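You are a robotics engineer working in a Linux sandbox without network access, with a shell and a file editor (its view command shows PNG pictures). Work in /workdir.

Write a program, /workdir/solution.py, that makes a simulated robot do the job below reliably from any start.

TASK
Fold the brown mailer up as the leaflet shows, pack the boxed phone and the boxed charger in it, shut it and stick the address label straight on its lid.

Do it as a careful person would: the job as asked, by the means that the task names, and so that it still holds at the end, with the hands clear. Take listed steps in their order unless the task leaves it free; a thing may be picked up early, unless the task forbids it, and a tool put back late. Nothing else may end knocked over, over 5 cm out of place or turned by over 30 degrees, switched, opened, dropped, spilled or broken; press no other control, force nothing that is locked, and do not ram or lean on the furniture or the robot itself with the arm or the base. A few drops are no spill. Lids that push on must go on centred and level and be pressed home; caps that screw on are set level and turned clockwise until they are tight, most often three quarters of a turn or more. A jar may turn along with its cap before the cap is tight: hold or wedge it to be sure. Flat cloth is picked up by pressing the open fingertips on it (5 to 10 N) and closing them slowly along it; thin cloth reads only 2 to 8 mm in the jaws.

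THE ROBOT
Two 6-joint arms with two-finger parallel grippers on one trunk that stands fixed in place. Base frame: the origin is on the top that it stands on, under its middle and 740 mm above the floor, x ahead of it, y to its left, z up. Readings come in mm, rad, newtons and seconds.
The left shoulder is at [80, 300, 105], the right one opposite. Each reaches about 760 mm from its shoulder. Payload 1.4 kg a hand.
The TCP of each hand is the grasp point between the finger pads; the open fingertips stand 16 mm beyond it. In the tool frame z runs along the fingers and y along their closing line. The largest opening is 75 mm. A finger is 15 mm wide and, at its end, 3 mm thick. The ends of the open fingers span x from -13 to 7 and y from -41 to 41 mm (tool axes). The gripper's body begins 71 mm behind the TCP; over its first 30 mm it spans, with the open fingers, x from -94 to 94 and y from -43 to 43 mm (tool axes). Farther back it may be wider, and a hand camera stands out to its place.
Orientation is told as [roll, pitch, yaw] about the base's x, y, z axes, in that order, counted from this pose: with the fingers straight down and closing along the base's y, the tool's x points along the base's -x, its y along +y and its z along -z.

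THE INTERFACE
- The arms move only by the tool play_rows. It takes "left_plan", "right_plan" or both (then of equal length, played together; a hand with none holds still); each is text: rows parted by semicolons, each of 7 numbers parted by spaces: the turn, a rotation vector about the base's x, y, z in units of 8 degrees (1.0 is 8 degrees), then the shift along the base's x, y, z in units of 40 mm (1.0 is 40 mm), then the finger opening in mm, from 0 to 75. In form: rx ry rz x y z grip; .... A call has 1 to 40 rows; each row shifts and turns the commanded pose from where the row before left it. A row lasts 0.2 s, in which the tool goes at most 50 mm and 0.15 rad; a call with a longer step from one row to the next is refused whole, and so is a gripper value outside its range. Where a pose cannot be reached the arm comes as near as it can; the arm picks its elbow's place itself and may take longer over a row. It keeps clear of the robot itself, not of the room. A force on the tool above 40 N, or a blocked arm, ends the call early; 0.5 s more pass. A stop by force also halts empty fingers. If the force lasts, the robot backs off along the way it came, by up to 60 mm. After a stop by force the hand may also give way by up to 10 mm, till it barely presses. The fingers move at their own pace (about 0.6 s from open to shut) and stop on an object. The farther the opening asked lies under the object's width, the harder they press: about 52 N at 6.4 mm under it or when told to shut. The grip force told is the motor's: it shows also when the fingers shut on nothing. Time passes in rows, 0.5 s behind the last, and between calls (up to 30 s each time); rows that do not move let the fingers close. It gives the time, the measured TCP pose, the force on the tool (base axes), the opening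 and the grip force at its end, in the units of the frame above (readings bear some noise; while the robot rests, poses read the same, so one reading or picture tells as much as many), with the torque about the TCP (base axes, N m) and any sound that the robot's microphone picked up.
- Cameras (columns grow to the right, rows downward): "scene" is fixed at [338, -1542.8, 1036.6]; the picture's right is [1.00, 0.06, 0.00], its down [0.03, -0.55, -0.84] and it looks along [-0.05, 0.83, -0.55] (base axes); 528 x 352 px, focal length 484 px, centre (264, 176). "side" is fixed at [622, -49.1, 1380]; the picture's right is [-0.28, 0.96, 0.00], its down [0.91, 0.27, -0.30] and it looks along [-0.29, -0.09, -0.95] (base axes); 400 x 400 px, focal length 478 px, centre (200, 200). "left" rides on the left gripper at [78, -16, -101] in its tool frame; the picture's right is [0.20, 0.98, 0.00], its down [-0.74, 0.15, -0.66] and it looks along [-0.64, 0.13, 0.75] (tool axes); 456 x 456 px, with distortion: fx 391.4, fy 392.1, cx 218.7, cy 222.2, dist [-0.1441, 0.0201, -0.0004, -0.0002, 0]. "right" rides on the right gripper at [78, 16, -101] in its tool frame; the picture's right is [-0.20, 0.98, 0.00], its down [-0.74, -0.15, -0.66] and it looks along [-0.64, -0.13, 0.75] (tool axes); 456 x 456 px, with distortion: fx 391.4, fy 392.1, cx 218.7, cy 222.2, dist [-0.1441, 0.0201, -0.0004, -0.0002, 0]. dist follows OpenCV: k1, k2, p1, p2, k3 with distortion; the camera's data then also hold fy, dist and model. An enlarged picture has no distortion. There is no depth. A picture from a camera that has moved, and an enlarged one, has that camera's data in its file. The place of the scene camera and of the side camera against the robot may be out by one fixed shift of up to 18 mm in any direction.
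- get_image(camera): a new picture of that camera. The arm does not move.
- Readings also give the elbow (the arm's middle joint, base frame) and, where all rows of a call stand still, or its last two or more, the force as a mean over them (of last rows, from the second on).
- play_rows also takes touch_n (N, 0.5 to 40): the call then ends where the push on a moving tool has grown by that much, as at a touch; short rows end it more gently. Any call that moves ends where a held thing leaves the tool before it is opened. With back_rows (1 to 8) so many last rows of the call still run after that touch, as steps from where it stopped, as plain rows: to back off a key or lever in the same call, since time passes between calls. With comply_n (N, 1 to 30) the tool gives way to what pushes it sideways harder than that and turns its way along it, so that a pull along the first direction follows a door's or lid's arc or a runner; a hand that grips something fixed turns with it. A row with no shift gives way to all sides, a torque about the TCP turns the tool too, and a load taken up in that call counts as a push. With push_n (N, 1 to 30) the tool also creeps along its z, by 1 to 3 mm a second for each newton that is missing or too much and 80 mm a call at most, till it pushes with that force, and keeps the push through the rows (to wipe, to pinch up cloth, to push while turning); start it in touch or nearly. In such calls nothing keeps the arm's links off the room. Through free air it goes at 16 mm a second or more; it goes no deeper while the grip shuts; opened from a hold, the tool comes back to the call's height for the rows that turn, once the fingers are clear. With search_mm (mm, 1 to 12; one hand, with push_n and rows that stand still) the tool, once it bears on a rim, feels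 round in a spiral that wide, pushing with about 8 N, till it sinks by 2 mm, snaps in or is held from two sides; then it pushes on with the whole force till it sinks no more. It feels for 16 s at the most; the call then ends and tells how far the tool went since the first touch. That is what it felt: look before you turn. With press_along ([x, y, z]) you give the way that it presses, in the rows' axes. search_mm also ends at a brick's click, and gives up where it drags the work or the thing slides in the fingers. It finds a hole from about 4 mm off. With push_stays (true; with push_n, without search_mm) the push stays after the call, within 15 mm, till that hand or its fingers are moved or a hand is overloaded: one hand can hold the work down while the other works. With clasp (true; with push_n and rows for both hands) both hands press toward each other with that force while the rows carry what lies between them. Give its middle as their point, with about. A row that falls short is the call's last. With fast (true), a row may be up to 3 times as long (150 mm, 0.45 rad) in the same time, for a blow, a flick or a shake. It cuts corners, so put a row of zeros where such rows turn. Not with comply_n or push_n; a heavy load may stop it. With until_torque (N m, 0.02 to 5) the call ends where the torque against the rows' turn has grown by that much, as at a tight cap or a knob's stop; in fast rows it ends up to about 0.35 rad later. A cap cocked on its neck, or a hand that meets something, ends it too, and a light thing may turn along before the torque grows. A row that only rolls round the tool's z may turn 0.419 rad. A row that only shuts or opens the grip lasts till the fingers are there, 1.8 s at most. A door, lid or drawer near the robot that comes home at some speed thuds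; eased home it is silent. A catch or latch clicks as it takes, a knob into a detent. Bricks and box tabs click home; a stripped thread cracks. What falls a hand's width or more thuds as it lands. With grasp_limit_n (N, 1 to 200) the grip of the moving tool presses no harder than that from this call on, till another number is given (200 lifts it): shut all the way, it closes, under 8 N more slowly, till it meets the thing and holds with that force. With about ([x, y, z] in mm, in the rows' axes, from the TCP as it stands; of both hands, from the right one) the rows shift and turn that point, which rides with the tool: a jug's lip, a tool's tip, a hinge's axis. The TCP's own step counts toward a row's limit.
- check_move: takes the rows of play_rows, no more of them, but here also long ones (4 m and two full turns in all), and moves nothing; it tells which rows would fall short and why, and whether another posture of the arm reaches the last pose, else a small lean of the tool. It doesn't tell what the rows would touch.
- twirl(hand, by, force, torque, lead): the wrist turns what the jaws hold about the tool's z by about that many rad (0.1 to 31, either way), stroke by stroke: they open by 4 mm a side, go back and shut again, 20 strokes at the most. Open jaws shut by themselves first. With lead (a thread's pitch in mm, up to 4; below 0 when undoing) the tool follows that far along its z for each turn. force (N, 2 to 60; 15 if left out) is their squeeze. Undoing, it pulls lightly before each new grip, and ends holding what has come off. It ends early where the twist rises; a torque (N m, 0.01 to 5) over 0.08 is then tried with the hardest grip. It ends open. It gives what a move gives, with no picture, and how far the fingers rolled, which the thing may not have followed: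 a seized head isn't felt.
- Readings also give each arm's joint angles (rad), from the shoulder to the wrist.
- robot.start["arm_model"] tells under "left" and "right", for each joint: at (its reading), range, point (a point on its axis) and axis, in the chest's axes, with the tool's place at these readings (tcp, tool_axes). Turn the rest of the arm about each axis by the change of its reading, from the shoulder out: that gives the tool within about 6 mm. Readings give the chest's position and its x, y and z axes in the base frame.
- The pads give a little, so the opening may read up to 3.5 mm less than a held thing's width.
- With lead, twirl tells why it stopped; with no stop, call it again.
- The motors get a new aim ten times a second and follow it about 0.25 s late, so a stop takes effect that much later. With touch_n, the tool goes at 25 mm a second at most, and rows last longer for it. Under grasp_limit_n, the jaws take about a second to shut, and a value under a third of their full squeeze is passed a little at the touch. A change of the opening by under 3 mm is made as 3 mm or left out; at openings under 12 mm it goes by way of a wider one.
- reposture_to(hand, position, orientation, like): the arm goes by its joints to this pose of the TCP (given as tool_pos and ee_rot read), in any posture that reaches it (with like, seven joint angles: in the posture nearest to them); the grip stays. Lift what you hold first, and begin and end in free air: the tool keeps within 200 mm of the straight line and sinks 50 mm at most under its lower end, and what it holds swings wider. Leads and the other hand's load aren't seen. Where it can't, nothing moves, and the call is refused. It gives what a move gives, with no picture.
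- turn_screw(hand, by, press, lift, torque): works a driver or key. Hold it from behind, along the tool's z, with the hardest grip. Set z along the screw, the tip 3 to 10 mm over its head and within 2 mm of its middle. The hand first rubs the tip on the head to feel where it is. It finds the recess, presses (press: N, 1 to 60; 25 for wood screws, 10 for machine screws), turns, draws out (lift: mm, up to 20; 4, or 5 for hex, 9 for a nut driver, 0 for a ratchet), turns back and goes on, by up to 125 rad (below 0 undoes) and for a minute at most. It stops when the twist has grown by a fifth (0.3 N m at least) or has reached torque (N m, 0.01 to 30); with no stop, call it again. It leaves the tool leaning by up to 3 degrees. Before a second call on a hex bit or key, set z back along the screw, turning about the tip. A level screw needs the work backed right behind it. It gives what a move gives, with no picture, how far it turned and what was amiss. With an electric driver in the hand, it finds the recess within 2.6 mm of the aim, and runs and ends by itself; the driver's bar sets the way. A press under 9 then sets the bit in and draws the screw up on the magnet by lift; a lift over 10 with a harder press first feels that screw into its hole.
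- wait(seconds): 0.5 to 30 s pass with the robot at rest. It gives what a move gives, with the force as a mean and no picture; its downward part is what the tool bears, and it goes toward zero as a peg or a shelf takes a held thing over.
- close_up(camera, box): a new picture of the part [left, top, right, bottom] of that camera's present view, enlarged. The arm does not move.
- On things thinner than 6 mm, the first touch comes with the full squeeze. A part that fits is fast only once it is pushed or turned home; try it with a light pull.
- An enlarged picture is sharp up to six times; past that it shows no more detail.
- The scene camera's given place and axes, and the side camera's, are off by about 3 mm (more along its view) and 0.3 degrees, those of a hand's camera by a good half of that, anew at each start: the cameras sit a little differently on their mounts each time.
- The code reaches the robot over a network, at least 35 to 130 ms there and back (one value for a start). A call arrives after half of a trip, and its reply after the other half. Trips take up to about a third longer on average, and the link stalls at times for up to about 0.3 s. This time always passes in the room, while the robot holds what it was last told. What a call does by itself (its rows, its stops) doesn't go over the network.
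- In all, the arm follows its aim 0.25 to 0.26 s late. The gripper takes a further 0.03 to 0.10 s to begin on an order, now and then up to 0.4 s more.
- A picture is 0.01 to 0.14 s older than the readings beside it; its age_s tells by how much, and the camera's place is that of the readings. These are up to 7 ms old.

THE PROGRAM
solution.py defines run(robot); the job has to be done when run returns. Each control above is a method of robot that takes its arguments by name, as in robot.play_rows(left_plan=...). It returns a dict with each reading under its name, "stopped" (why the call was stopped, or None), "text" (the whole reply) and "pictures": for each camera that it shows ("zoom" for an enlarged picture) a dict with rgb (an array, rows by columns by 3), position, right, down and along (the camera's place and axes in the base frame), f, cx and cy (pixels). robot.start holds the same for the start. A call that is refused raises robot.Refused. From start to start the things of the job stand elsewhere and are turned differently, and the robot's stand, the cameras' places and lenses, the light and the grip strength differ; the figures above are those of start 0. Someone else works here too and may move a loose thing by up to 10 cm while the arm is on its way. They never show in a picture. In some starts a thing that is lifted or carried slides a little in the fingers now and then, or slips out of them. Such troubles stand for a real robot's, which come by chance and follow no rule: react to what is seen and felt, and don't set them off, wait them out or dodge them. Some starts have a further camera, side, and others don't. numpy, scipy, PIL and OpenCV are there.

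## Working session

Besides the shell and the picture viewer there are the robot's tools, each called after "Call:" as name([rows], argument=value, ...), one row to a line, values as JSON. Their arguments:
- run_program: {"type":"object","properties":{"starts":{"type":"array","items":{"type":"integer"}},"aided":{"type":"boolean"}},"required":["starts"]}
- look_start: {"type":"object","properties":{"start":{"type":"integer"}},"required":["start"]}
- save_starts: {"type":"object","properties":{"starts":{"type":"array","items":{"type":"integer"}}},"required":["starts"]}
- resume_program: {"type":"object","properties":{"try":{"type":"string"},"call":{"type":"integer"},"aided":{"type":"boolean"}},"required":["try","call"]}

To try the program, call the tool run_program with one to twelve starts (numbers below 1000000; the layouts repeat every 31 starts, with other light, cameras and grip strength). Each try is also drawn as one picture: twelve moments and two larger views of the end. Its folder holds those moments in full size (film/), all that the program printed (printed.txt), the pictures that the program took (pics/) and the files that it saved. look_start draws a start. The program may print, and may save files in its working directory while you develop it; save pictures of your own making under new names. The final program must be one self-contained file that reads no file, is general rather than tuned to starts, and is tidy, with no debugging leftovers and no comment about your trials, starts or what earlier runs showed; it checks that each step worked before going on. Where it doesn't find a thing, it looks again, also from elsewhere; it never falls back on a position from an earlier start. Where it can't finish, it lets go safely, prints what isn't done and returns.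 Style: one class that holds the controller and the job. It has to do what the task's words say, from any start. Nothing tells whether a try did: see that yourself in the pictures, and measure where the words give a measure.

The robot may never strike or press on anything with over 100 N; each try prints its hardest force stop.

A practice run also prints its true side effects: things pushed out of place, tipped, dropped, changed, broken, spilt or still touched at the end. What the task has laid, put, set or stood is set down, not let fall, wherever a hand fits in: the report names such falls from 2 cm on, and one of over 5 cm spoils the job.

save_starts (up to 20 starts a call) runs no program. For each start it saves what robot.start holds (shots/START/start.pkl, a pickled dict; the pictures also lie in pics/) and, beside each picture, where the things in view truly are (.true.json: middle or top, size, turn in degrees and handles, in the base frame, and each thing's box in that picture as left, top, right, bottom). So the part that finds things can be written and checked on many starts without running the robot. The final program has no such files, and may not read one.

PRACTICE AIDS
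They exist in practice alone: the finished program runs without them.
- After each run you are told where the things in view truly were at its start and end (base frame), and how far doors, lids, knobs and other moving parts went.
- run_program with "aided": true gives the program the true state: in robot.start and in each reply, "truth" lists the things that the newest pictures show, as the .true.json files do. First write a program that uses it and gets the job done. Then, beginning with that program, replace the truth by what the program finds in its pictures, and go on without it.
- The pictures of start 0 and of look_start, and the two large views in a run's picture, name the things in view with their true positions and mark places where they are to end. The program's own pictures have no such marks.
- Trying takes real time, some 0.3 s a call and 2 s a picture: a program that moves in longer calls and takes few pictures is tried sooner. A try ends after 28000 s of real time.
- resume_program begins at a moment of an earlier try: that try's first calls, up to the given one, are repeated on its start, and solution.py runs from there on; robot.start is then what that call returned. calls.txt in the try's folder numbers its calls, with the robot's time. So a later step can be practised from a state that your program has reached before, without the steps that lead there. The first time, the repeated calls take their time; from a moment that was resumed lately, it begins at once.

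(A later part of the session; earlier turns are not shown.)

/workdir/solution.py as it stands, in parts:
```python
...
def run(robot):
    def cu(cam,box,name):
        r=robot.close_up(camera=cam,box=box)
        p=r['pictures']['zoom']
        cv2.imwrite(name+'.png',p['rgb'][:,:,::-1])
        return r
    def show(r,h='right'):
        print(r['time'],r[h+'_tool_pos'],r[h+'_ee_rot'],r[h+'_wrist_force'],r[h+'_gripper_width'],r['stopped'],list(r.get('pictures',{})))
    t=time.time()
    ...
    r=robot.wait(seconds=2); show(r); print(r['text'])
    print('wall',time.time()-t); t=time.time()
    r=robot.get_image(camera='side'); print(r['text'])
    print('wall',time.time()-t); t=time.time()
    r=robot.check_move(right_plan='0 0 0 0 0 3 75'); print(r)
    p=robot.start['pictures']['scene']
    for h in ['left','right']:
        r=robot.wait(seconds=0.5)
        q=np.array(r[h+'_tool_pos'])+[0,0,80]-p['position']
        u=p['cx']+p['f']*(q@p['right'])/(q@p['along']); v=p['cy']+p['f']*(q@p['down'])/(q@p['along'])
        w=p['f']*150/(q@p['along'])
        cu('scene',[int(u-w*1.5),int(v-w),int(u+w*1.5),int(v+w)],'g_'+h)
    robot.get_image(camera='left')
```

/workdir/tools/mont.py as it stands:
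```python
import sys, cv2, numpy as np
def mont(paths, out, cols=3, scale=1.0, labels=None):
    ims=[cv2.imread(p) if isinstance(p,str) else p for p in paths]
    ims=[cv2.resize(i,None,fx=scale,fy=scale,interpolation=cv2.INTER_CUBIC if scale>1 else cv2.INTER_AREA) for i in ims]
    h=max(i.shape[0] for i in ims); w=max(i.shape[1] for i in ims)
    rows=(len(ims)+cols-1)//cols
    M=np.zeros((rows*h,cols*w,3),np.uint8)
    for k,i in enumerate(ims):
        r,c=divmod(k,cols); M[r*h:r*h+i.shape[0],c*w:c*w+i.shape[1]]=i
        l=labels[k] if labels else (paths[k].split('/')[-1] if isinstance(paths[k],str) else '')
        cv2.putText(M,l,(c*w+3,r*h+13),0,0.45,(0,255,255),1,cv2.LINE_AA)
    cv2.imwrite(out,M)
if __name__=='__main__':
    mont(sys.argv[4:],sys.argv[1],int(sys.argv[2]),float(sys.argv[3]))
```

```bash
cd /workdir/runs/005_start0; head -c 2200 printed.txt | grep -v -e '^left_' -e '^right_' -e chest; python3 ../../tools/mont.py ../../view/a.png 2 1.5 g_left.png g_right.png pics/$(ls pics | grep side.png | tail -1) pics/$(ls pics | grep left.png | tail -1)
```

```text
0.8 [398.3, -298.0, 131.0] [0.003, -0.004, -0.007] [-0.3, 0.4, 1.1] 75.0 None []
time: 0.8
right joints allow a turn about the tool's z of: [2.094, -2.094]
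1.5 [398.3, -298.0, 131.0] [0.003, -0.004, -0.007] [1.1, -0.2, 0.1] 75.0 None []
2.3 [398.3, -298.0, 131.0] [0.003, -0.004, -0.007] [0.5, 0.4, 0.2] 75.0 None []
3.0 [398.3, -298.0, 131.0] [0.003, -0.004, -0.007] [-0.3, 0.4, 0.4] 75.0 None []
3.8 [398.5, -296.5, 130.9] [0.004, -0.004, -0.003] [0.8, -0.3, 0.5] 75.0 None []
4.5 [398.9, -294.4, 131.5] [0.004, -0.005, -0.002] [2.0, -0.1, 1.8] 75.0 None []
5.3 [398.7, -292.1, 131.4] [0.004, -0.005, -0.002] [-1.3, -1.1, -1.2] 75.0 None []
6.0 [398.5, -289.6, 131.2] [0.004, -0.005, -0.002] [0.8, 0.2, 1.9] 75.0 None []
6.8 [397.6, -290.0, 129.2] [0.003, 0.0, -0.002] [1.7, -0.1, 0.9] 75.0 None []
7.6 [397.8, -290.0, 127.2] [0.003, 0.0, -0.002] [4.6, -0.4, 1.7] 75.0 None []
8.3 [397.9, -290.2, 125.4] [0.003, -0.002, -0.004] [2.1, -0.7, 0.2] 75.0 None []
9.1 [398.0, 
```

View /workdir/view/a.png

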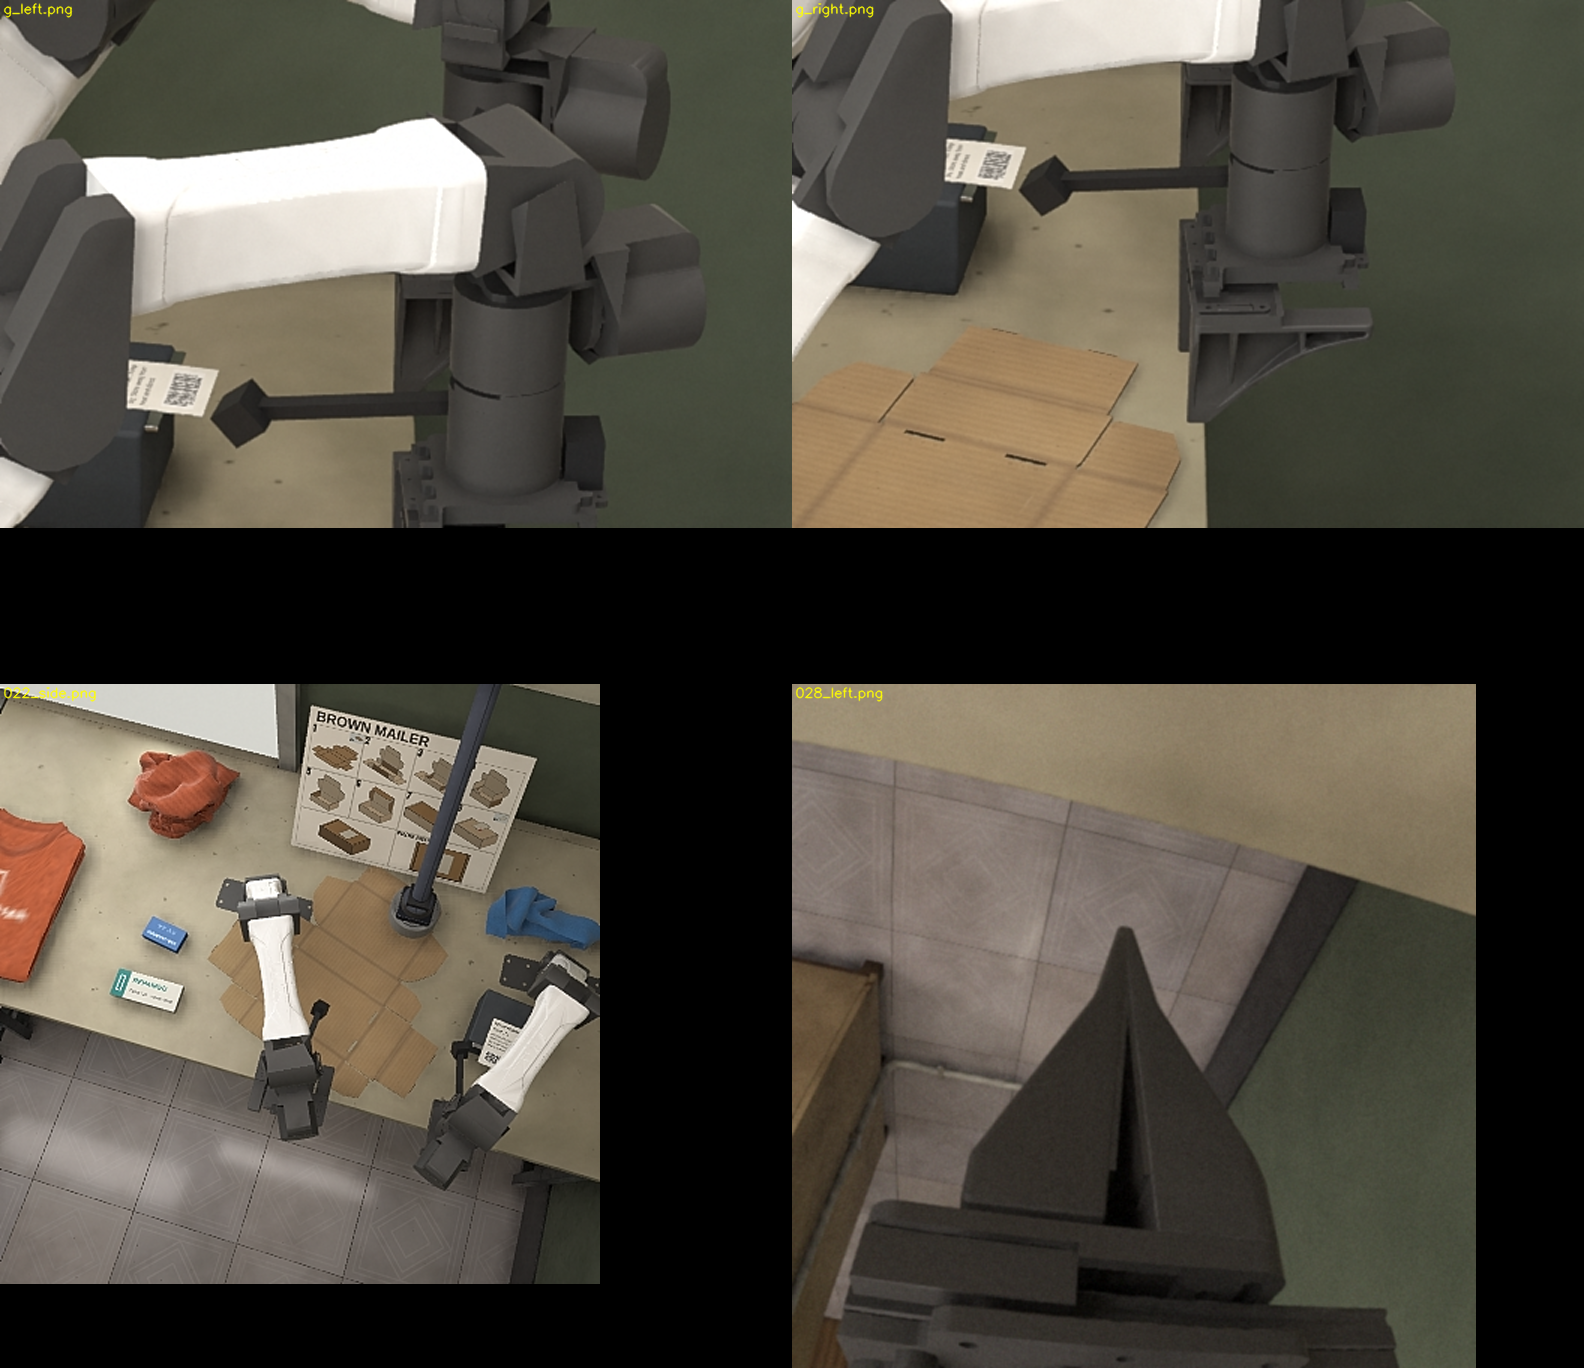

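```bash
cd /workdir; mkdir -p dev; cat > dev/kin.py <<'E'
import numpy as np, cv2, json, time, pickle
from scipy.spatial.transform import Rotation as Rot
np.set_printoptions(precision=1, suppress=True, linewidth=200)
R0=np.diag([-1.,1,-1])
HANDS=('left','right')
def rv(v): return Rot.from_rotvec(np.asarray(v,float)).as_matrix()
def Rx(d): return rv([np.radians(d),0,0])
def Ry(d): return rv([0,np.radians(d),0])
def Rz(d): return rv([0,0,np.radians(d)])
def logR(R): return Rot.from_matrix(R).as_rotvec()
def T(R=None,p=(0,0,0)):
    M=np.eye(4); M[:3,3]=p
    if R is not None: M[:3,:3]=R
    return M
def inv(M): return T(M[:3,:3].T,-M[:3,:3].T@M[:3,3])
def ap(M,p): return np.asarray(p,float)@M[:3,:3].T+M[:3,3]
def unit(v): v=np.asarray(v,float); return v/np.linalg.norm(v)
def down(yaw=0,lean=0,roll=0):
    "yaw about z; lean>0: fingers point outward (away from the camera side); roll: fingers swing toward +y"
    return Rz(yaw)@Ry(-lean)@Rx(roll)@R0
def pose_of(r,h): return T(Rot.from_euler('xyz',r[h+'_ee_rot']).as_matrix()@R0,r[h+'_tool_pos'])
J=[0,1,3,4,5,6]
class Arm:
    def __init__(s,m):
        s.at=np.array(m['at'])[J]; s.rng=np.array(m['range'])[J]
        s.pt=np.array(m['point'])[J]+[0,0,105.]; s.ax=np.array(m['axis'])[J]; s.ax/=np.linalg.norm(s.ax,axis=1)[:,None]
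        u,_,vt=np.linalg.svd(np.array(m['tool_axes']).T)
        s.tool=T(u@vt,np.array(m['tcp'])+[0,0,105.])
    def frames(s,q):
        M=np.eye(4); out=[]
        for i in range(6):
            R=cv2.Rodrigues(s.ax[i]*(q[i]-s.at[i]))[0]
            M=M@T(R,s.pt[i]-R@s.pt[i]); out.append(M)
        return out
    def fk(s,q): return s.frames(q)[-1]@s.tool
    def jac(s,q):
        F=s.frames(q); P=F[-1]@s.tool
        A=np.array([F[i][:3,:3]@s.ax[i] for i in range(6)]); O=np.array([ap(F[i],s.pt[i]) for i in range(6)])
        return P,np.hstack([np.cross(A,P[:3,3]-O),A]).T
    def ik(s,M,q=None,it=40,clip=True):
        q=np.array(s.at if q is None else q,float)
        W=np.array([1,1,1,200,200,200.])
        for _ in range(it):
            P,Jm=s.jac(q)
            e=np.r_[M[:3,3]-P[:3,3],cv2.Rodrigues(M[:3,:3]@P[:3,:3].T)[0].ravel()]*W
            if np.linalg.norm(e)<0.05: break
            Jw=Jm*W[:,None]
            d=np.linalg.solve(Jw.T@Jw+25*np.eye(6),Jw.T@e)
            q=q+d*min(1,0.4/np.abs(d).max())
            if clip: q=np.clip(q,s.rng[:,0],s.rng[:,1])
        return q,np.linalg.norm(e)
def cam_T(p):
    R=np.array([p['right'],p['down'],p['along']],float).T
    u,_,vt=np.linalg.svd(R)
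    return T(u@vt,p['position'])
def project(p,X,C=None):
    C=cam_T(p) if C is None else C
    Y=ap(inv(C),X); x=Y[...,0]/Y[...,2]; y=Y[...,1]/Y[...,2]
    d=p.get('dist')
    if d is not None:
        r2=np.minimum(x*x+y*y,2.0); k=1+d[0]*r2+d[1]*r2*r2
        x,y=x*k+2*d[2]*x*y+d[3]*(r2+2*x*x),y*k+d[2]*(r2+2*y*y)+2*d[3]*x*y
    return np.stack([p['f']*x+p['cx']-0.5,p.get('fy',p['f'])*y+p['cy']-0.5],-1)
E
cat > dev/ctl.py <<'E'
class Ctl:
    def __init__(s,robot):
        s.robot=robot; s.r=robot.start; s.f=open('log.txt','w'); s.rec=[]
        s.arm={h:Arm(ARM_MODEL[h] if 'arm_model' not in s.r else s.r['arm_model'][h]) for h in HANDS}
        s.cmd={h:pose_of(s.r,h) for h in HANDS}
        s.grip={h:float(np.clip(s.r[h+'_gripper_width'],0,75)) for h in HANDS}
        s.truth={}; s.note(s.r); s.n=0
        s.cams=dict(s.r.get('pictures',{}))
    def log(s,*a): print(*a,file=s.f,flush=True)
    def note(s,r):
        for t in r.get('truth',[]) or []: s.truth[t['name'].replace('brown mailer ','')]=t
    def pose(s,h): return pose_of(s.r,h)
    def q(s,h): return np.array(s.r[h+'_joint angles'])[J]
    def state(s,tag='',hands=HANDS):
        for h in hands:
            P=s.pose(h); C=s.cmd[h]
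            s.log(f"#{s.n} {s.r['time']:.0f}s {tag} {h[0]} p{P[:3,3]} lag{C[:3,3]-P[:3,3]} rl{np.degrees(logR(C[:3,:3]@P[:3,:3].T))} F{np.array(s.r[h+'_wrist_force'])} w{s.r[h+'_gripper_width']}",s.r['stopped'] or '')
    def move(s,left=None,right=None,gl=None,gr=None,step=25.,ang=0.11,hold=0,tag='',**kw):
        ways={h:(w if isinstance(w,list) else [w]) for h,w in (('left',left),('right',right)) if w is not None}
        for h,g in (('left',gl),('right',gr)):
            if g is not None:
                s.grip[h]=g; ways.setdefault(h,[s.cmd[h]])
        n=max(len(w) for w in ways.values())
        seq={h:[s.cmd[h]] for h in ways}
        for k in range(n):
            tg={h:w[min(k,len(w)-1)] for h,w in ways.items()}
            m=1
            for h in ways:
                A=seq[h][-1]; B=tg[h]
                m=max(m,int(np.ceil(np.linalg.norm(B[:3,3]-A[:3,3])/step-1e-6)),int(np.ceil(np.linalg.norm(logR(B[:3,:3]@A[:3,:3].T))/ang-1e-6)))
            for h in ways:
                A=seq[h][-1]; B=tg[h]; w=logR(B[:3,:3]@A[:3,:3].T)
                seq[h]+=[T(rv(w*i/m)@A[:3,:3],A[:3,3]+(B[:3,3]-A[:3,3])*i/m) for i in range(1,m+1)]
        for h in ways: seq[h]+=[seq[h][-1]]*hold
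        N=len(next(iter(seq.values())))-1
        for a in range(0,N,40):
            b=min(N,a+40); args={}
            for h in ways:
                rows=[]
                for i in range(a,b):
                    A,B=seq[h][i],seq[h][i+1]
                    v=np.r_[logR(B[:3,:3]@A[:3,:3].T)/np.radians(8),(B[:3,3]-A[:3,3])/40]
                    rows.append(' '.join(f'{x:.5f}' for x in v)+f' {s.grip[h]:.1f}')
                args[h+'_plan']=';'.join(rows)
            s.r=s.robot.play_rows(**args,**kw); s.n+=1
            extra=[l for l in s.r['text'].split('\n') if not l.startswith(('left_','right_','time','chest','right joints','left joints'))]
            if extra: s.log('   >>',' | '.join(extra)[:400])
            for h in ways: s.cmd[h]=seq[h][b]
            if s.r['stopped']:
                for h in ways: s.cmd[h]=s.pose(h)
                break
        s.state(tag,list(ways))
        return not s.r['stopped']
    def go(s,h,w,g=None,**kw):
        return s.move(**{h:w,('gl' if h=='left' else 'gr'):g},**kw)
    def by(s,h,d,**kw): return s.go(h,T(None,d)@s.cmd[h],**kw)
    def pic(s,cam,name=None):
        r=s.robot.get_image(camera=cam); s.n+=1; s.note(r); p=r['pictures'][cam]
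        s.keep(p,cam,name); return p
    def keep(s,p,cam,name):
        s.rec.append(dict(cam=cam,name=name,pic=p,n=s.n,r={k:v for k,v in s.r.items() if k not in('pictures','text','truth')},truth=dict(s.truth),cmd={h:s.cmd[h].copy() for h in HANDS}))
        if name: cv2.imwrite(f'v_{name}.png',p['rgb'][:,:,::-1])
    def zoom(s,cam,c,rad,name=None):
        p=s.cams[cam]; H,W=p['rgb'].shape[:2]
        u,v=project(p,np.array(c,float)); w=p['f']*rad/np.linalg.norm(np.array(c)-p['position']); wx=w*W/H
        u=np.clip(u,wx,W-wx); v=np.clip(v,w,H-w)
        r=s.robot.close_up(camera=cam,box=[int(max(0,u-wx)),int(max(0,v-w)),int(min(W,u+wx)),int(min(H,v+w))]); s.n+=1; s.note(r)
        z=r['pictures']['zoom']; s.keep(z,cam+'_zoom',name); return z
    def save(s): pickle.dump(s.rec,open('rec.pkl','wb'))
    def box(s):
        t=s.truth; m=t['brown mailer']
        return T(Rz(m['yaw']-90),[m['centre'][0],m['centre'][1],0])
    def angles(s,tag=''):
        m=s.truth['brown mailer']
        s.log('  TRUTH',tag,m['centre'],m['yaw'],m['tilt'],{''.join(w[0] for w in k.split()):t['now'] for k,t in s.truth.items() if 'now' in t})
def run(robot):
    c=Ctl(robot)
    try: exp(c)
    finally: c.save()
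E
python3 - <<'E'
import pickle
s=pickle.load(open('/workdir/shots/0/start.pkl','rb'))
open('/workdir/dev/model0.py','w').write('ARM_MODEL='+repr(s['arm_model'])+'\n')
E
cat > mk.sh <<'E'
#!/bin/bash
cd /workdir; cat dev/kin.py dev/model0.py dev/ctl.py "$@" > solution.py; python3 -m py_compile solution.py
E
chmod +x mk.sh
cat > dev/reach.py <<'E'
exec(open('/workdir/dev/kin.py').read()); exec(open('/workdir/dev/model0.py').read())
a=Arm(ARM_MODEL['right'])
for lean in (-30,-15,0,15,30,45,60,90):
    print('lean',lean)
    for z in (20,80,130,180,250,330):
        ok=[]
        for r in range(60,720,20):
            q,e=a.ik(T(down(0,lean),[60+r,-300,z]),it=60)
            if e<0.5: ok.append(r)
        print('  z',z,(ok[0],ok[-1]) if ok else None,end='')
    print()
E
python3 dev/reach.py
```

```text
lean -30
  z 20 (60, 280)  z 80 (60, 200)  z 130 None  z 180 None  z 250 None  z 330 None
lean -15
  z 20 (60, 380)  z 80 (60, 320)  z 130 (120, 200)  z 180 None  z 250 None  z 330 None
lean 0
  z 20 (60, 460)  z 80 (60, 420)  z 130 (80, 360)  z 180 (220, 220)  z 250 None  z 330 None
lean 15
  z 20 (60, 520)  z 80 (60, 500)  z 130 (60, 460)  z 180 (100, 420)  z 250 None  z 330 None
lean 30
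  z 20 (60, 580)  z 80 (60, 560)  z 130 (60, 540)  z 180 (80, 500)  z 250 (140, 440)  z 330 None
lean 45
  z 20 (140, 660)  z 80 (100, 640)  z 130 (60, 620)  z 180 (60, 580)  z 250 (80, 540)  z 330 (160, 440)
lean 60
  z 20 (260, 700)  z 80 (180, 700)  z 130 (140, 680)  z 180 (60, 660)  z 250 (60, 620)  z 330 (80, 540)
lean 90
  z 20 (500, 700)  z 80 (380, 700)  z 130 (320, 700)  z 180 (240, 700)  z 250 (180, 700)  z 330 (60, 700)
```

```bash
cd /workdir; cat > dev/e1.py <<'E'
def exp(c):
    c.move(left=T(down(60,20),[260,640,200]),right=T(down(-60,20),[260,-640,200]),step=40)
    B=c.box()
    for X in (-220,-20,100):
        for Y in (-150,0,150):
            if X==-220 and Y==0: continue
            c.zoom('side',ap(B,[X,Y,3]),105)
    c.zoom('side',ap(B,[-80,0,3]),290,'all')
    rng=np.random.default_rng(1)
    for h,sg in (('left',1),('right',-1)):
        base=np.array([60,300*sg,0])
        c.go(h,T(down(0,10),[380,300*sg,160]),step=40)
        for k in range(22):
            for _ in range(500):
                tgt=ap(B,[rng.uniform(-70,90),rng.uniform(-110,110),3])
                az=np.degrees(np.arctan2(*(tgt-base)[[1,0]]))
                R=Rz(az)@Ry(-rng.uniform(-10,35))@Rx(rng.uniform(-25,25))@Rz(rng.uniform(-100,100))@R0
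                ax=R@np.array([-0.64,0.13*sg,0.75]); d=rng.uniform(200,330)
                p=tgt-ax*d-R@np.array([78,-16*sg,-101])
                if p[2]<50 or p[2]>170 or ax[2]>-0.55: continue
                if np.linalg.norm((p-R@[0,0,200])[:2])<200: continue
                if sg>0 and p[1]>230: continue
                M=T(R,p); q,e=c.arm[h].ik(M)
                if e<0.5 and (q>c.arm[h].rng[:,0]+0.1).all() and (q<c.arm[h].rng[:,1]-0.05).all(): break
            try:
                c.go(h,M,step=40,ang=0.14,hold=1,tag='view'); c.pic(h)
            except c.robot.Refused as e: c.log('refused',e)
        c.go(h,[T(down(0,15),[380,200*sg,170]),T(down(60*sg,20),[260,640*sg,200])],step=40)
E
./mk.sh dev/e1.py
```

```text
(no output)
```

Call:
run_program(starts=[13], aided=true)

```text
start 13: the program ran to its end; ended at 116 s after 102 calls; force stops 0; side effects: none; picture: runs/006_start13/film.png
truly, at the start (base frame, mm): brown mailer middle [262.0, 17.0, 2.0], turned 92.0 degrees; boxed phone middle [286.0, -343.0, 9.0], turned -174.0 degrees; brown mailer inside top [258.0, 16.0, 3.0], turned 92.0 degrees; boxed charger middle [173.0, -410.0, 10.0], turned 87.0 degrees; address label middle [367.0, 341.0, 75.0], turned 83.0 degrees; label feeder middle [330.0, 346.0, 38.0], turned 83.0 degrees; brown mailer right front ear middle [354.0, 155.0, 2.0], turned to -0.0 degrees (shut 90.0, open 0.0); brown mailer right inner wall middle [254.0, 226.0, 2.0], turned to 0.0 degrees (shut 90.0, open 0.0); brown mailer left inner wall middle [270.0, -193.0, 2.0], turned to 0.0 degrees (shut 90.0, open 0.0); brown mailer right wall top middle [255.0, 191.0, 2.0], turned to 0.0 degrees (shut 90.0, open 0.0); brown mailer left front ear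 middle [364.0, -115.0, 2.0], turned to -0.0 degrees (shut 90.0, open 0.0); brown mailer left wall top middle [268.0, -158.0, 2.0], turned to 0.0 degrees (shut 90.0, open 0.0); brown mailer right outer wall middle [257.0, 156.0, 2.0], turned to 0.0 degrees (shut 90.0, open 0.0); brown mailer left outer wall middle [267.0, -123.0, 2.0], turned to 0.0 degrees (shut 90.0, open 0.0); brown mailer front wall middle [360.0, 20.0, 2.0], turned to 0.0 degrees (shut 90.0, open 0.0); brown mailer right back ear middle [160.0, 148.0, 2.0], turned to 0.0 degrees (shut 90.0, open 0.0)
truly, at the end (base frame, mm): brown mailer middle [262.0, 17.0, 2.0], turned 92.0 degrees; boxed phone middle [286.0, -343.0, 9.0], turned -174.0 degrees; brown mailer inside top [258.0, 16.0, 3.0], turned 92.0 degrees; boxed charger middle [173.0, -410.0, 10.0], turned 87.0 degrees; address label middle [367.0, 341.0, 75.0], turned 83.0 degrees; brown mailer right front ear middle [354.0, 155.0, 2.0], turned to -0.0 degrees (shut 90.0, open 0.0); brown mailer right outer wall middle [257.0, 156.0, 2.0], turned to 0.0 degrees (shut 90.0, open 0.0); brown mailer front wall middle [360.0, 20.0, 2.0], turned to 0.0 degrees (shut 90.0, open 0.0); brown mailer right wall top middle [255.0, 191.0, 2.0], turned to 0.0 degrees (shut 90.0, open 0.0); brown mailer back wall middle [164.0, 13.0, 2.0], turned to -0.0 degrees (shut 90.0, open 0.0); brown mailer right inner wall middle [254.0, 226.0, 2.0], turned to 0.0 degrees (shut 90.0, open 0.0); brown mailer left back ear middle [170.0, -122.0, 2.0], turned to 0.0 degrees (shut 90.0, open 0.0); brown mailer left outer wall middle [267.0, -123.0, 2.0], turned to 0.0 degrees (shut 90.0, open 0.0); brown mailer right back ear middle [160.0, 148.0, 2.0], turned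 to 0.0 degrees (shut 90.0, open 0.0); brown mailer lid middle [68.0, 9.0, 2.0], turned to 0.0 degrees (shut 90.0, open 0.0); brown mailer left wall top middle [268.0, -158.0, 2.0], turned to 0.0 degrees (shut 90.0, open 0.0)
truly, parts that move: brown mailer right front ear turns from 90 (shut) to 0 (open) degrees: -0 at the start, -0 to -0 on the way, -0 at the end; brown mailer right inner wall turns from 90 (shut) to 0 (open) degrees: 0 at the start, 0 to 0 on the way, 0 at the end; brown mailer left inner wall turns from 90 (shut) to 0 (open) degrees: 0 at the start, 0 to 0 on the way, 0 at the end; brown mailer right wall top turns from 90 (shut) to 0 (open) degrees: 0 at the start, 0 to 0 on the way, 0 at the end; brown mailer left front ear turns from 90 (shut) to 0 (open) degrees: -0 at the start, -0 to -0 on the way, -0 at the end; brown mailer left wall top turns from 90 (shut) to 0 (open) degrees: 0 at the start, 0 to 0 on the way, 0 at the end; brown mailer right outer wall turns from 90 (shut) to 0 (open) degrees: 0 at the start, 0 to 0 on the way, 0 at the end; brown mailer left outer wall turns from 90 (shut) to 0 (open) degrees: 0 at the start, 0 to 0 on the way, 0 at the end
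```

```bash
cd /workdir; cat > dev/rect.py <<'E'
exec(open('/workdir/dev/kin.py').read())
rec=pickle.load(open('runs/006_start13/rec.pkl','rb'))
B=T(Rz(2),[262,17,0]); S=2.4
Xs=np.arange(-345,150,1/S); Ys=np.arange(-265,265,1/S)
G=np.stack(list(np.meshgrid(Xs,Ys,indexing='ij'))+[np.full((len(Xs),len(Ys)),3.)],-1)
acc=np.zeros(G.shape); ws=np.zeros(G.shape[:2])
for e in rec:
    if e['cam']!='side_zoom': continue
    p=e['pic']; uv=project(p,ap(B,G)).astype(np.float32)
    im=cv2.remap(p['rgb'],uv[...,0],uv[...,1],cv2.INTER_CUBIC)
    w=np.clip(np.minimum(uv,398-uv).min(-1),0,20)*(p['f']/2000)**8
    acc+=im*w[...,None]; ws+=w
im=np.clip(acc/np.maximum(ws,1e-9)[...,None]*1.6,0,255).astype(np.uint8)[:,:,::-1].copy()
cv2.imwrite('view/rect_raw.png',im)
for x in range(-340,150,20):
    v=int((x-Xs[0])*S); cv2.line(im,(0,v),(8,v),(0,255,255),1); cv2.putText(im,str(x),(10,v+4),0,.35,(0,255,255))
for y in range(-260,265,20):
    u=int((y-Ys[0])*S); cv2.line(im,(u,0),(u,8),(0,255,255),1); cv2.putText(im,str(y),(u-10,20),0,.35,(0,255,255))
cv2.imwrite('view/a.png',im)
E
python3 dev/rect.py
```

```text
(no output)
```

View /workdir/view/a.png

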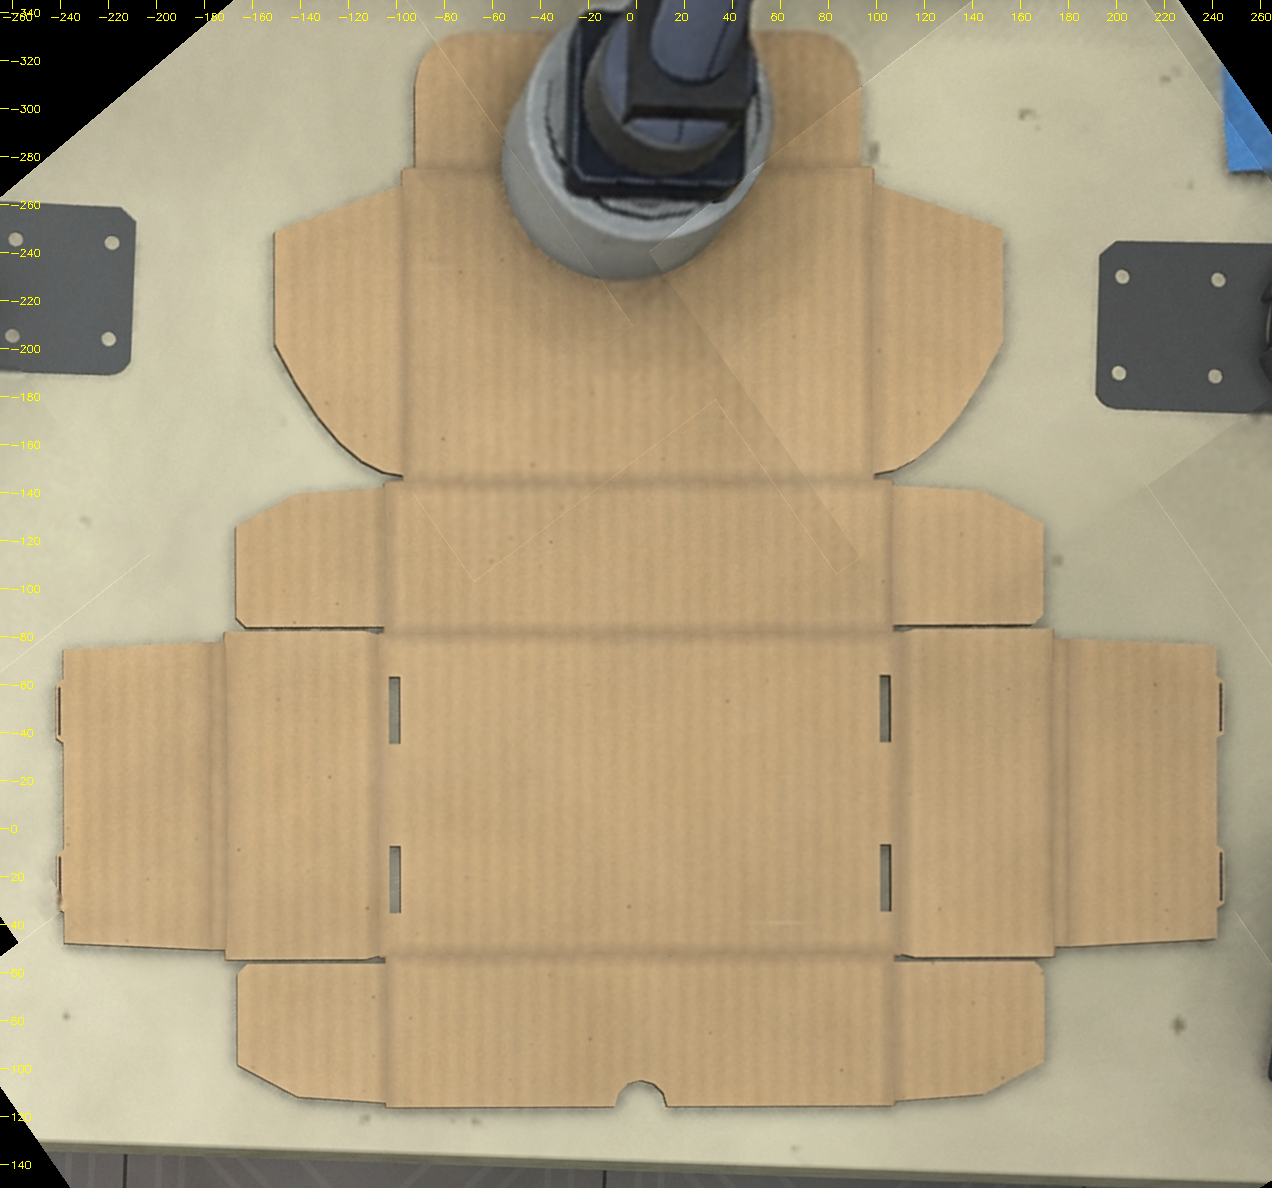

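```bash
cd /workdir; cat > dev/blank.py <<'E'
# flat outline, +Y half, from front notch to the tuck flap's middle
HALF=[(129.3,11),(129.3,105),(127,105),(125,141.7),(111.3,167),(73.6,167),(69.3,163),(69.3,112),(67.9,112),(67.9,171.3),(63.6,171.3),(60.7,238.5),
 (47,238.5),(46,241.5),(24,241.5),(23,238.5),(-23,238.5),(-24,241.5),(-46,241.5),(-47,238.5),(-60.7,238.5),(-63.6,171.3),(-67.9,171.3),(-67.9,112),(-69.3,112),(-69.3,163),(-73.6,167),(-111.3,167),(-125,141.7),(-127,105),(-129.3,105),(-129.3,97.4),
 (-132.4,97.4),(-133.5,104),(-138,114.6),(-146,124),(-157,133),(-186,150.7),(-233,150.7),(-252,97.4),(-259,97.4),(-259,92.5),(-296,92.5),(-306,89.5),(-313,82),(-315.7,72)]
OUT=np.array(HALF+[(x,-y) for x,y in HALF[::-1]]+[(121.5,-7.8),(118.3,0),(121.5,7.8)],float)
E
cat > dev/v1.py <<'E'
exec(open('/workdir/dev/kin.py').read()); exec(open('/workdir/dev/blank.py').read())
import sys; sys.path.insert(0,'tools')
from mont import mont
rec=pickle.load(open('runs/006_start13/rec.pkl','rb'))
B=T(Rz(2),[262,17,0]); ims=[]
for e in [e for e in rec if e['cam'] in HANDS][::4]:
    p=e['pic']; im=p['rgb'][:,:,::-1].copy()
    P=np.concatenate([np.linspace(a,b,int(np.linalg.norm(a-b)/3)+2) for a,b in zip(OUT,np.roll(OUT,-1,0))])
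    X=ap(B,np.c_[P,np.full(len(P),3)]); ok=ap(inv(cam_T(p)),X)[:,2]>30
    for u,v in project(p,X[ok]): cv2.circle(im,(int(round(u)),int(round(v))),1,(0,255,0),-1)
    ims.append(im)
mont(ims,'view/a.png',4,0.8)
E
python3 dev/v1.py; grep view runs/006_start13/log.txt | head -12
```

```text
#12 8s view l p[218.9 170.6 104.9] lag[-1.9 -6.1  0.8] rl[ 1.6  1.1 -0.4] F[-0.6  0.1  1.7] w75.0 
#14 11s view l p[249.5  39.4 112.3] lag[-3.  -8.   2.2] rl[-1.2  0.9 -0.7] F[ 1.3 -1.4 -0.1] w75.0 
#16 15s view l p[275.  171.7  83. ] lag[-1.  -6.6  2.5] rl[ 1.3 -0.5 -1. ] F[ 1.6 -1.3  0.6] w75.0 
#18 19s view l p[124.7 128.2 131.9] lag[-1.8 -8.9  2.9] rl[-0.4  1.2 -1. ] F[ 0.7  0.7 -0.9] w75.0 
#20 22s view l p[189.3 226.4 108.6] lag[-1.  -7.5  3.9] rl[ 1.7 -0.3 -0.4] F[ 0.  -0.5  1.4] w75.0 
#22 26s view l p[227.5  87.7 132.2] lag[-3.3 -7.8  2.9] rl[-0.6  1.1 -0.5] F[-0.7 -0.2  0.6] w75.0 
#24 27s view l p[252.2 106.3  66.5] lag[-2.3 -5.9  3.6] rl[-0.8  0.5 -0.6] F[ 1.5 -0.2  0.5] w75.0 
#26 29s view l p[219.6 -24.9  89.9] lag[-1.9 -7.4  2.2] rl[ 0.5  1.1 -1.2] F[-2.5  2.9 -1.3] w75.0 
#28 32s view l p[232.1  67.   92.8] lag[-2.6 -6.5  2.5] rl[ 1.   0.5 -1.1] F[ 1.7 -1.6  0.9] w75.0 
#30 34s view l p[313.9  84.1  68.3] lag[-0.5 -8.7  0.7] rl[ 1.7  0.4 -0.9] F[-3.2  1.7  0.5] w75.0 
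#32 35s view l p[351.3  88.5 139.6] lag[-0.3 -5.8  5.6] rl[ 1.5 -0.4 -0.6] F[ 0.2  1.7 -0.7] w75.0 
#34 38s view l p[214.5 215.2 102.2] lag[ -0.8 -10.5   2.2] rl[ 0.5  0.9 -0.7] F[ 1.7 -1.2  0.9] w75.0 
```

View /workdir/view/a.png

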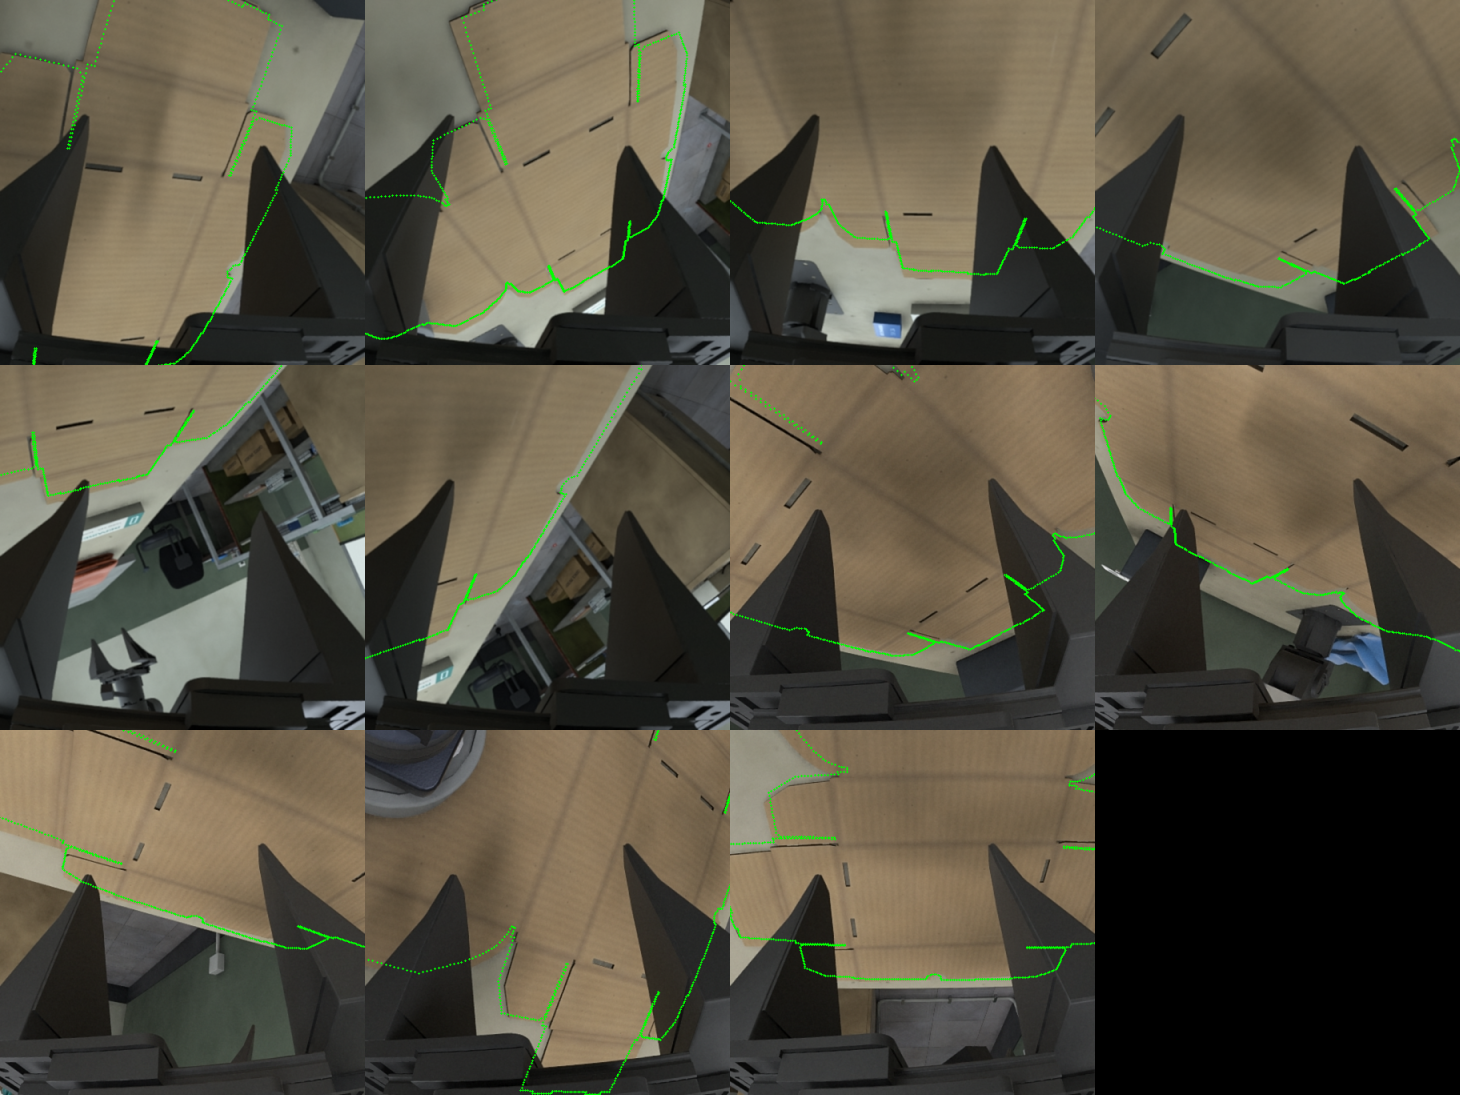

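```bash
cd /workdir; grep -v view runs/006_start13/log.txt | cut -c1-300; grep view runs/006_start13/log.txt | tail -22 | awk 'NR%3==0' | cut -c1-120
```

```text
   >> the left forearm leant on something, up to 42 N | hardest press of base, trunk or arm so far: 38 N | stops so far: 1 | stopped in row 10 (left hand): the arm was blocked (forearm on something outside); the commanded pose is now the measured one
#1 3s  l p[283.4 545.4 197.3] lag[0. 0. 0.] rl[0. 0. 0.] F[-1.5 -5.4 -2. ] w75.0 stopped in row 10 (left hand): the arm was blocked (forearm on something outside); the commanded pose is now the measured one
#1 3s  r p[ 277.6 -597.8  192. ] lag[0. 0. 0.] rl[0. 0. 0.] F[ 2.6 -2.7  2.4] w75.0 stopped in row 10 (left hand): the arm was blocked (forearm on something outside); the commanded pose is now the measured one
   >> the left forearm leant on something, up to 8 N | hardest press of base, trunk or arm so far: 38 N | stops so far: 1
#11 5s  l p[381.6 310.3 160.8] lag[ -1.6 -10.3  -0.8] rl[-0.4  1.1 -0.2] F[-2.6 -0.4 -1. ] w75.0 
   >> hardest press of base, trunk or arm so far: 38 N | stops so far: 1
   >> hardest press of base, trunk or arm so far: 38 N | stops so far: 1
   >> hardest press of base, trunk or arm so far: 38 N | stops so far: 1
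   >> hardest press of base, trunk or arm so far: 38 N | stops so far: 1
   >> hardest press of base, trunk or arm so far: 38 N | stops so far: 1
   >> hardest press of base, trunk or arm so far: 38 N | stops so far: 1
   >> hardest press of base, trunk or arm so far: 38 N | stops so far: 1
   >> hardest press of base, trunk or arm so far: 38 N | stops so far: 1
   >> hardest press of base, trunk or arm so far: 38 N | stops so far: 1
   >> hardest press of base, trunk or arm so far: 38 N | stops so far: 1
   >> hardest press of base, trunk or arm so far: 38 N | stops so far: 1
   >> hardest press of base, trunk or arm so far: 38 N | stops so far: 1
   >> hardest press of base, trunk or arm so far: 38 N | stops so far: 1
   >> left hand out of reach, approached as far as the arm can: row 4 (row 4: joint 6 at its end (1 is at the shoulder); short by 4.0 mm and 0.14 rad) | hardest press of base, trunk or arm so far: 38 N | stops so far: 1
   >> left hand out of reach, approached as far as the arm can: row 1 (row 1: joint 6 at its end (1 is at the shoulder); short by 15.0 mm and 0.122 rad) | hardest press of base, trunk or arm so far: 38 N | stops so far: 1
   >> left hand out of reach, approached as far as the arm can: row 1 (row 1: joint 6 at its end (1 is at the shoulder); short by 7.0 mm and 0.122 rad) | hardest press of base, trunk or arm so far: 38 N | stops so far: 1
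   >> hardest press of base, trunk or arm so far: 38 N | stops so far: 1
   >> hardest press of base, trunk or arm so far: 38 N | stops so far: 1
   >> hardest press of base, trunk or arm so far: 38 N | stops so far: 1
   >> hardest press of base, trunk or arm so far: 38 N | stops so far: 1
   >> hardest press of base, trunk or arm so far: 38 N | stops so far: 1
   >> hardest press of base, trunk or arm so far: 38 N | stops so far: 1
   >> left hand out of reach, approached as far as the arm can: row 10 (row 10: joint 4 at its end (1 is at the shoulder); short by 11.0 mm and 0.052 rad) | hardest press of base, trunk or arm so far: 38 N | stops so far: 1
#56 64s  l p[316.4  96.7 150.1] lag[-56.4 543.3  49.9] rl[-11.   -0.2  22.7] F[-2.4  2.1 -1.8] w75.0 
   >> hardest press of base, trunk or arm so far: 38 N | stops so far: 1
#57 66s  r p[ 377.5 -301.6  157.9] lag[2.5 1.6 2.1] rl[ 0.2  0.1 -0.2] F[-3.9 -1.  -3. ] w75.0 
   >> hardest press of base, trunk or arm so far: 38 N | stops so far: 1
   >> hardest press of base, trunk or arm so far: 38 N | stops so far: 1
   >> right hand out of reach, approached as far as the arm can: row 2 (row 2: the arm would meet the other arm; short by 16.0 mm and 0.052 rad) | hardest press of base, trunk or arm so far: 38 N | stops so far: 1
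   >> hardest press of base, trunk or arm so far: 38 N | stops so far: 1
   >> hardest press of base, trunk or arm so far: 38 N | stops so far: 1
   >> hardest press of base, trunk or arm so far: 38 N | stops so far: 1
   >> hardest press of base, trunk or arm so far: 38 N | stops so far: 1
   >> hardest press of base, trunk or arm so far: 38 N | stops so far: 1
   >> hardest press of base, trunk or arm so far: 38 N | stops so far: 1
   >> hardest press of base, trunk or arm so far: 38 N | stops so far: 1
   >> hardest press of base, trunk or arm so far: 38 N | stops so far: 1
   >> hardest press of base, trunk or arm so far: 38 N | stops so far: 1
   >> hardest press of base, trunk or arm so far: 38 N | stops so far: 1
   >> right hand out of reach, approached as far as the arm can: row 4 (row 4: the arm would meet the other arm; short by 7.0 mm and 0.087 rad) | hardest press of base, trunk or arm so far: 38 N | stops so far: 1
   >> right hand out of reach, approached as far as the arm can: row 7 (row 7: joint 6 at its end (1 is at the shoulder); short by 6.0 mm and 0.052 rad) | hardest press of base, trunk or arm so far: 38 N | stops so far: 1
   >> right hand out of reach, approached as far as the arm can: row 7 (row 7: the arm would meet the other arm; short by 13.0 mm and 0.14 rad) | hardest press of base, trunk or arm so far: 38 N | stops so far: 1
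   >> right hand out of reach, approached as far as the arm can: row 7 (row 7: joint 6 at its end (1 is at the shoulder); short by 10.0 mm and 0.122 rad) | hardest press of base, trunk or arm so far: 38 N | stops so far: 1
   >> right hand out of reach, approached as far as the arm can: row 10 (row 10: joint 4 at its end (1 is at the shoulder); short by 9.0 mm and 0.122 rad) | hardest press of base, trunk or arm so far: 38 N | stops so far: 1
   >> right hand out of reach, approached as far as the arm can: row 1 (row 1: the arm would meet the other arm; short by 6.0 mm and 0.035 rad) | hardest press of base, trunk or arm so far: 38 N | stops so far: 1
   >> right hand out of reach, approached as far as the arm can: row 2 (row 2: joint 4 at its end (1 is at the shoulder); short by 26.0 mm and 0.07 rad) | hardest press of base, trunk or arm so far: 38 N | stops so far: 1
   >> hardest press of base, trunk or arm so far: 38 N | stops so far: 1
   >> right hand out of reach, approached as far as the arm can: row 3 (row 3: the arm would meet the other arm; short by 39.0 mm and 0.122 rad) | hardest press of base, trunk or arm so far: 38 N | stops so far: 1
   >> right hand out of reach, approached as far as the arm can: row 1 (row 1: the arm would meet the other arm; short by 9.0 mm and 0.087 rad) | hardest press of base, trunk or arm so far: 38 N | stops so far: 1
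#102 116s  r p[215.7 -24.9 181.2] lag[  44.3 -615.1   18.8] rl[  13.2   -3.4 -117.8] F[-0.3 -1.  -0.6] w75.0 
#62 73s view r p[170.5 -74.5  79.9] lag[37.7 71.9 -2.8] rl[ 0.9 12.8 11.2] F[-1.8 -1.3 -1.1] w75.0 
#68 82s view r p[172.6 -93.1 105.5] lag[39.3 70.6 -2.6] rl[11.1  7.8  9.6] F[3.1 2.2 0.9] w75.0 
#74 90s view r p[119.3   3.9 105.5] lag[40.3 72.1 -4.1] rl[ 9.1 12.5  6.6] F[-1.1 -2.8 -1.1] w75.0 
#80 96s view r p[226.1 -81.4  60.8] lag[39.3 70.7 -4.1] rl[-9.9  9.2 10.4] F[-0.8 -0.6  1.6] w75.0 
#86 103s view r p[ 86.5 -60.  106.6] lag[127.3 -56.2 -51.7] rl[-33.5 -37.9  80.7] F[-0.7  0.9  1.6] w75.0 
#92 110s view r p[137.6 -54.2 174.3] lag[ 91.6 -81.3 -36.8] rl[-9.7 -4.  53.8] F[-1.5 -3.2 -2.7] w75.0 
#98 114s view r p[168.7 -79.  214.2] lag[ 73.3 -25.2 -77.1] rl[-32.3 -15.1  66.4] F[0.9 2.4 3.7] w75.0 
```

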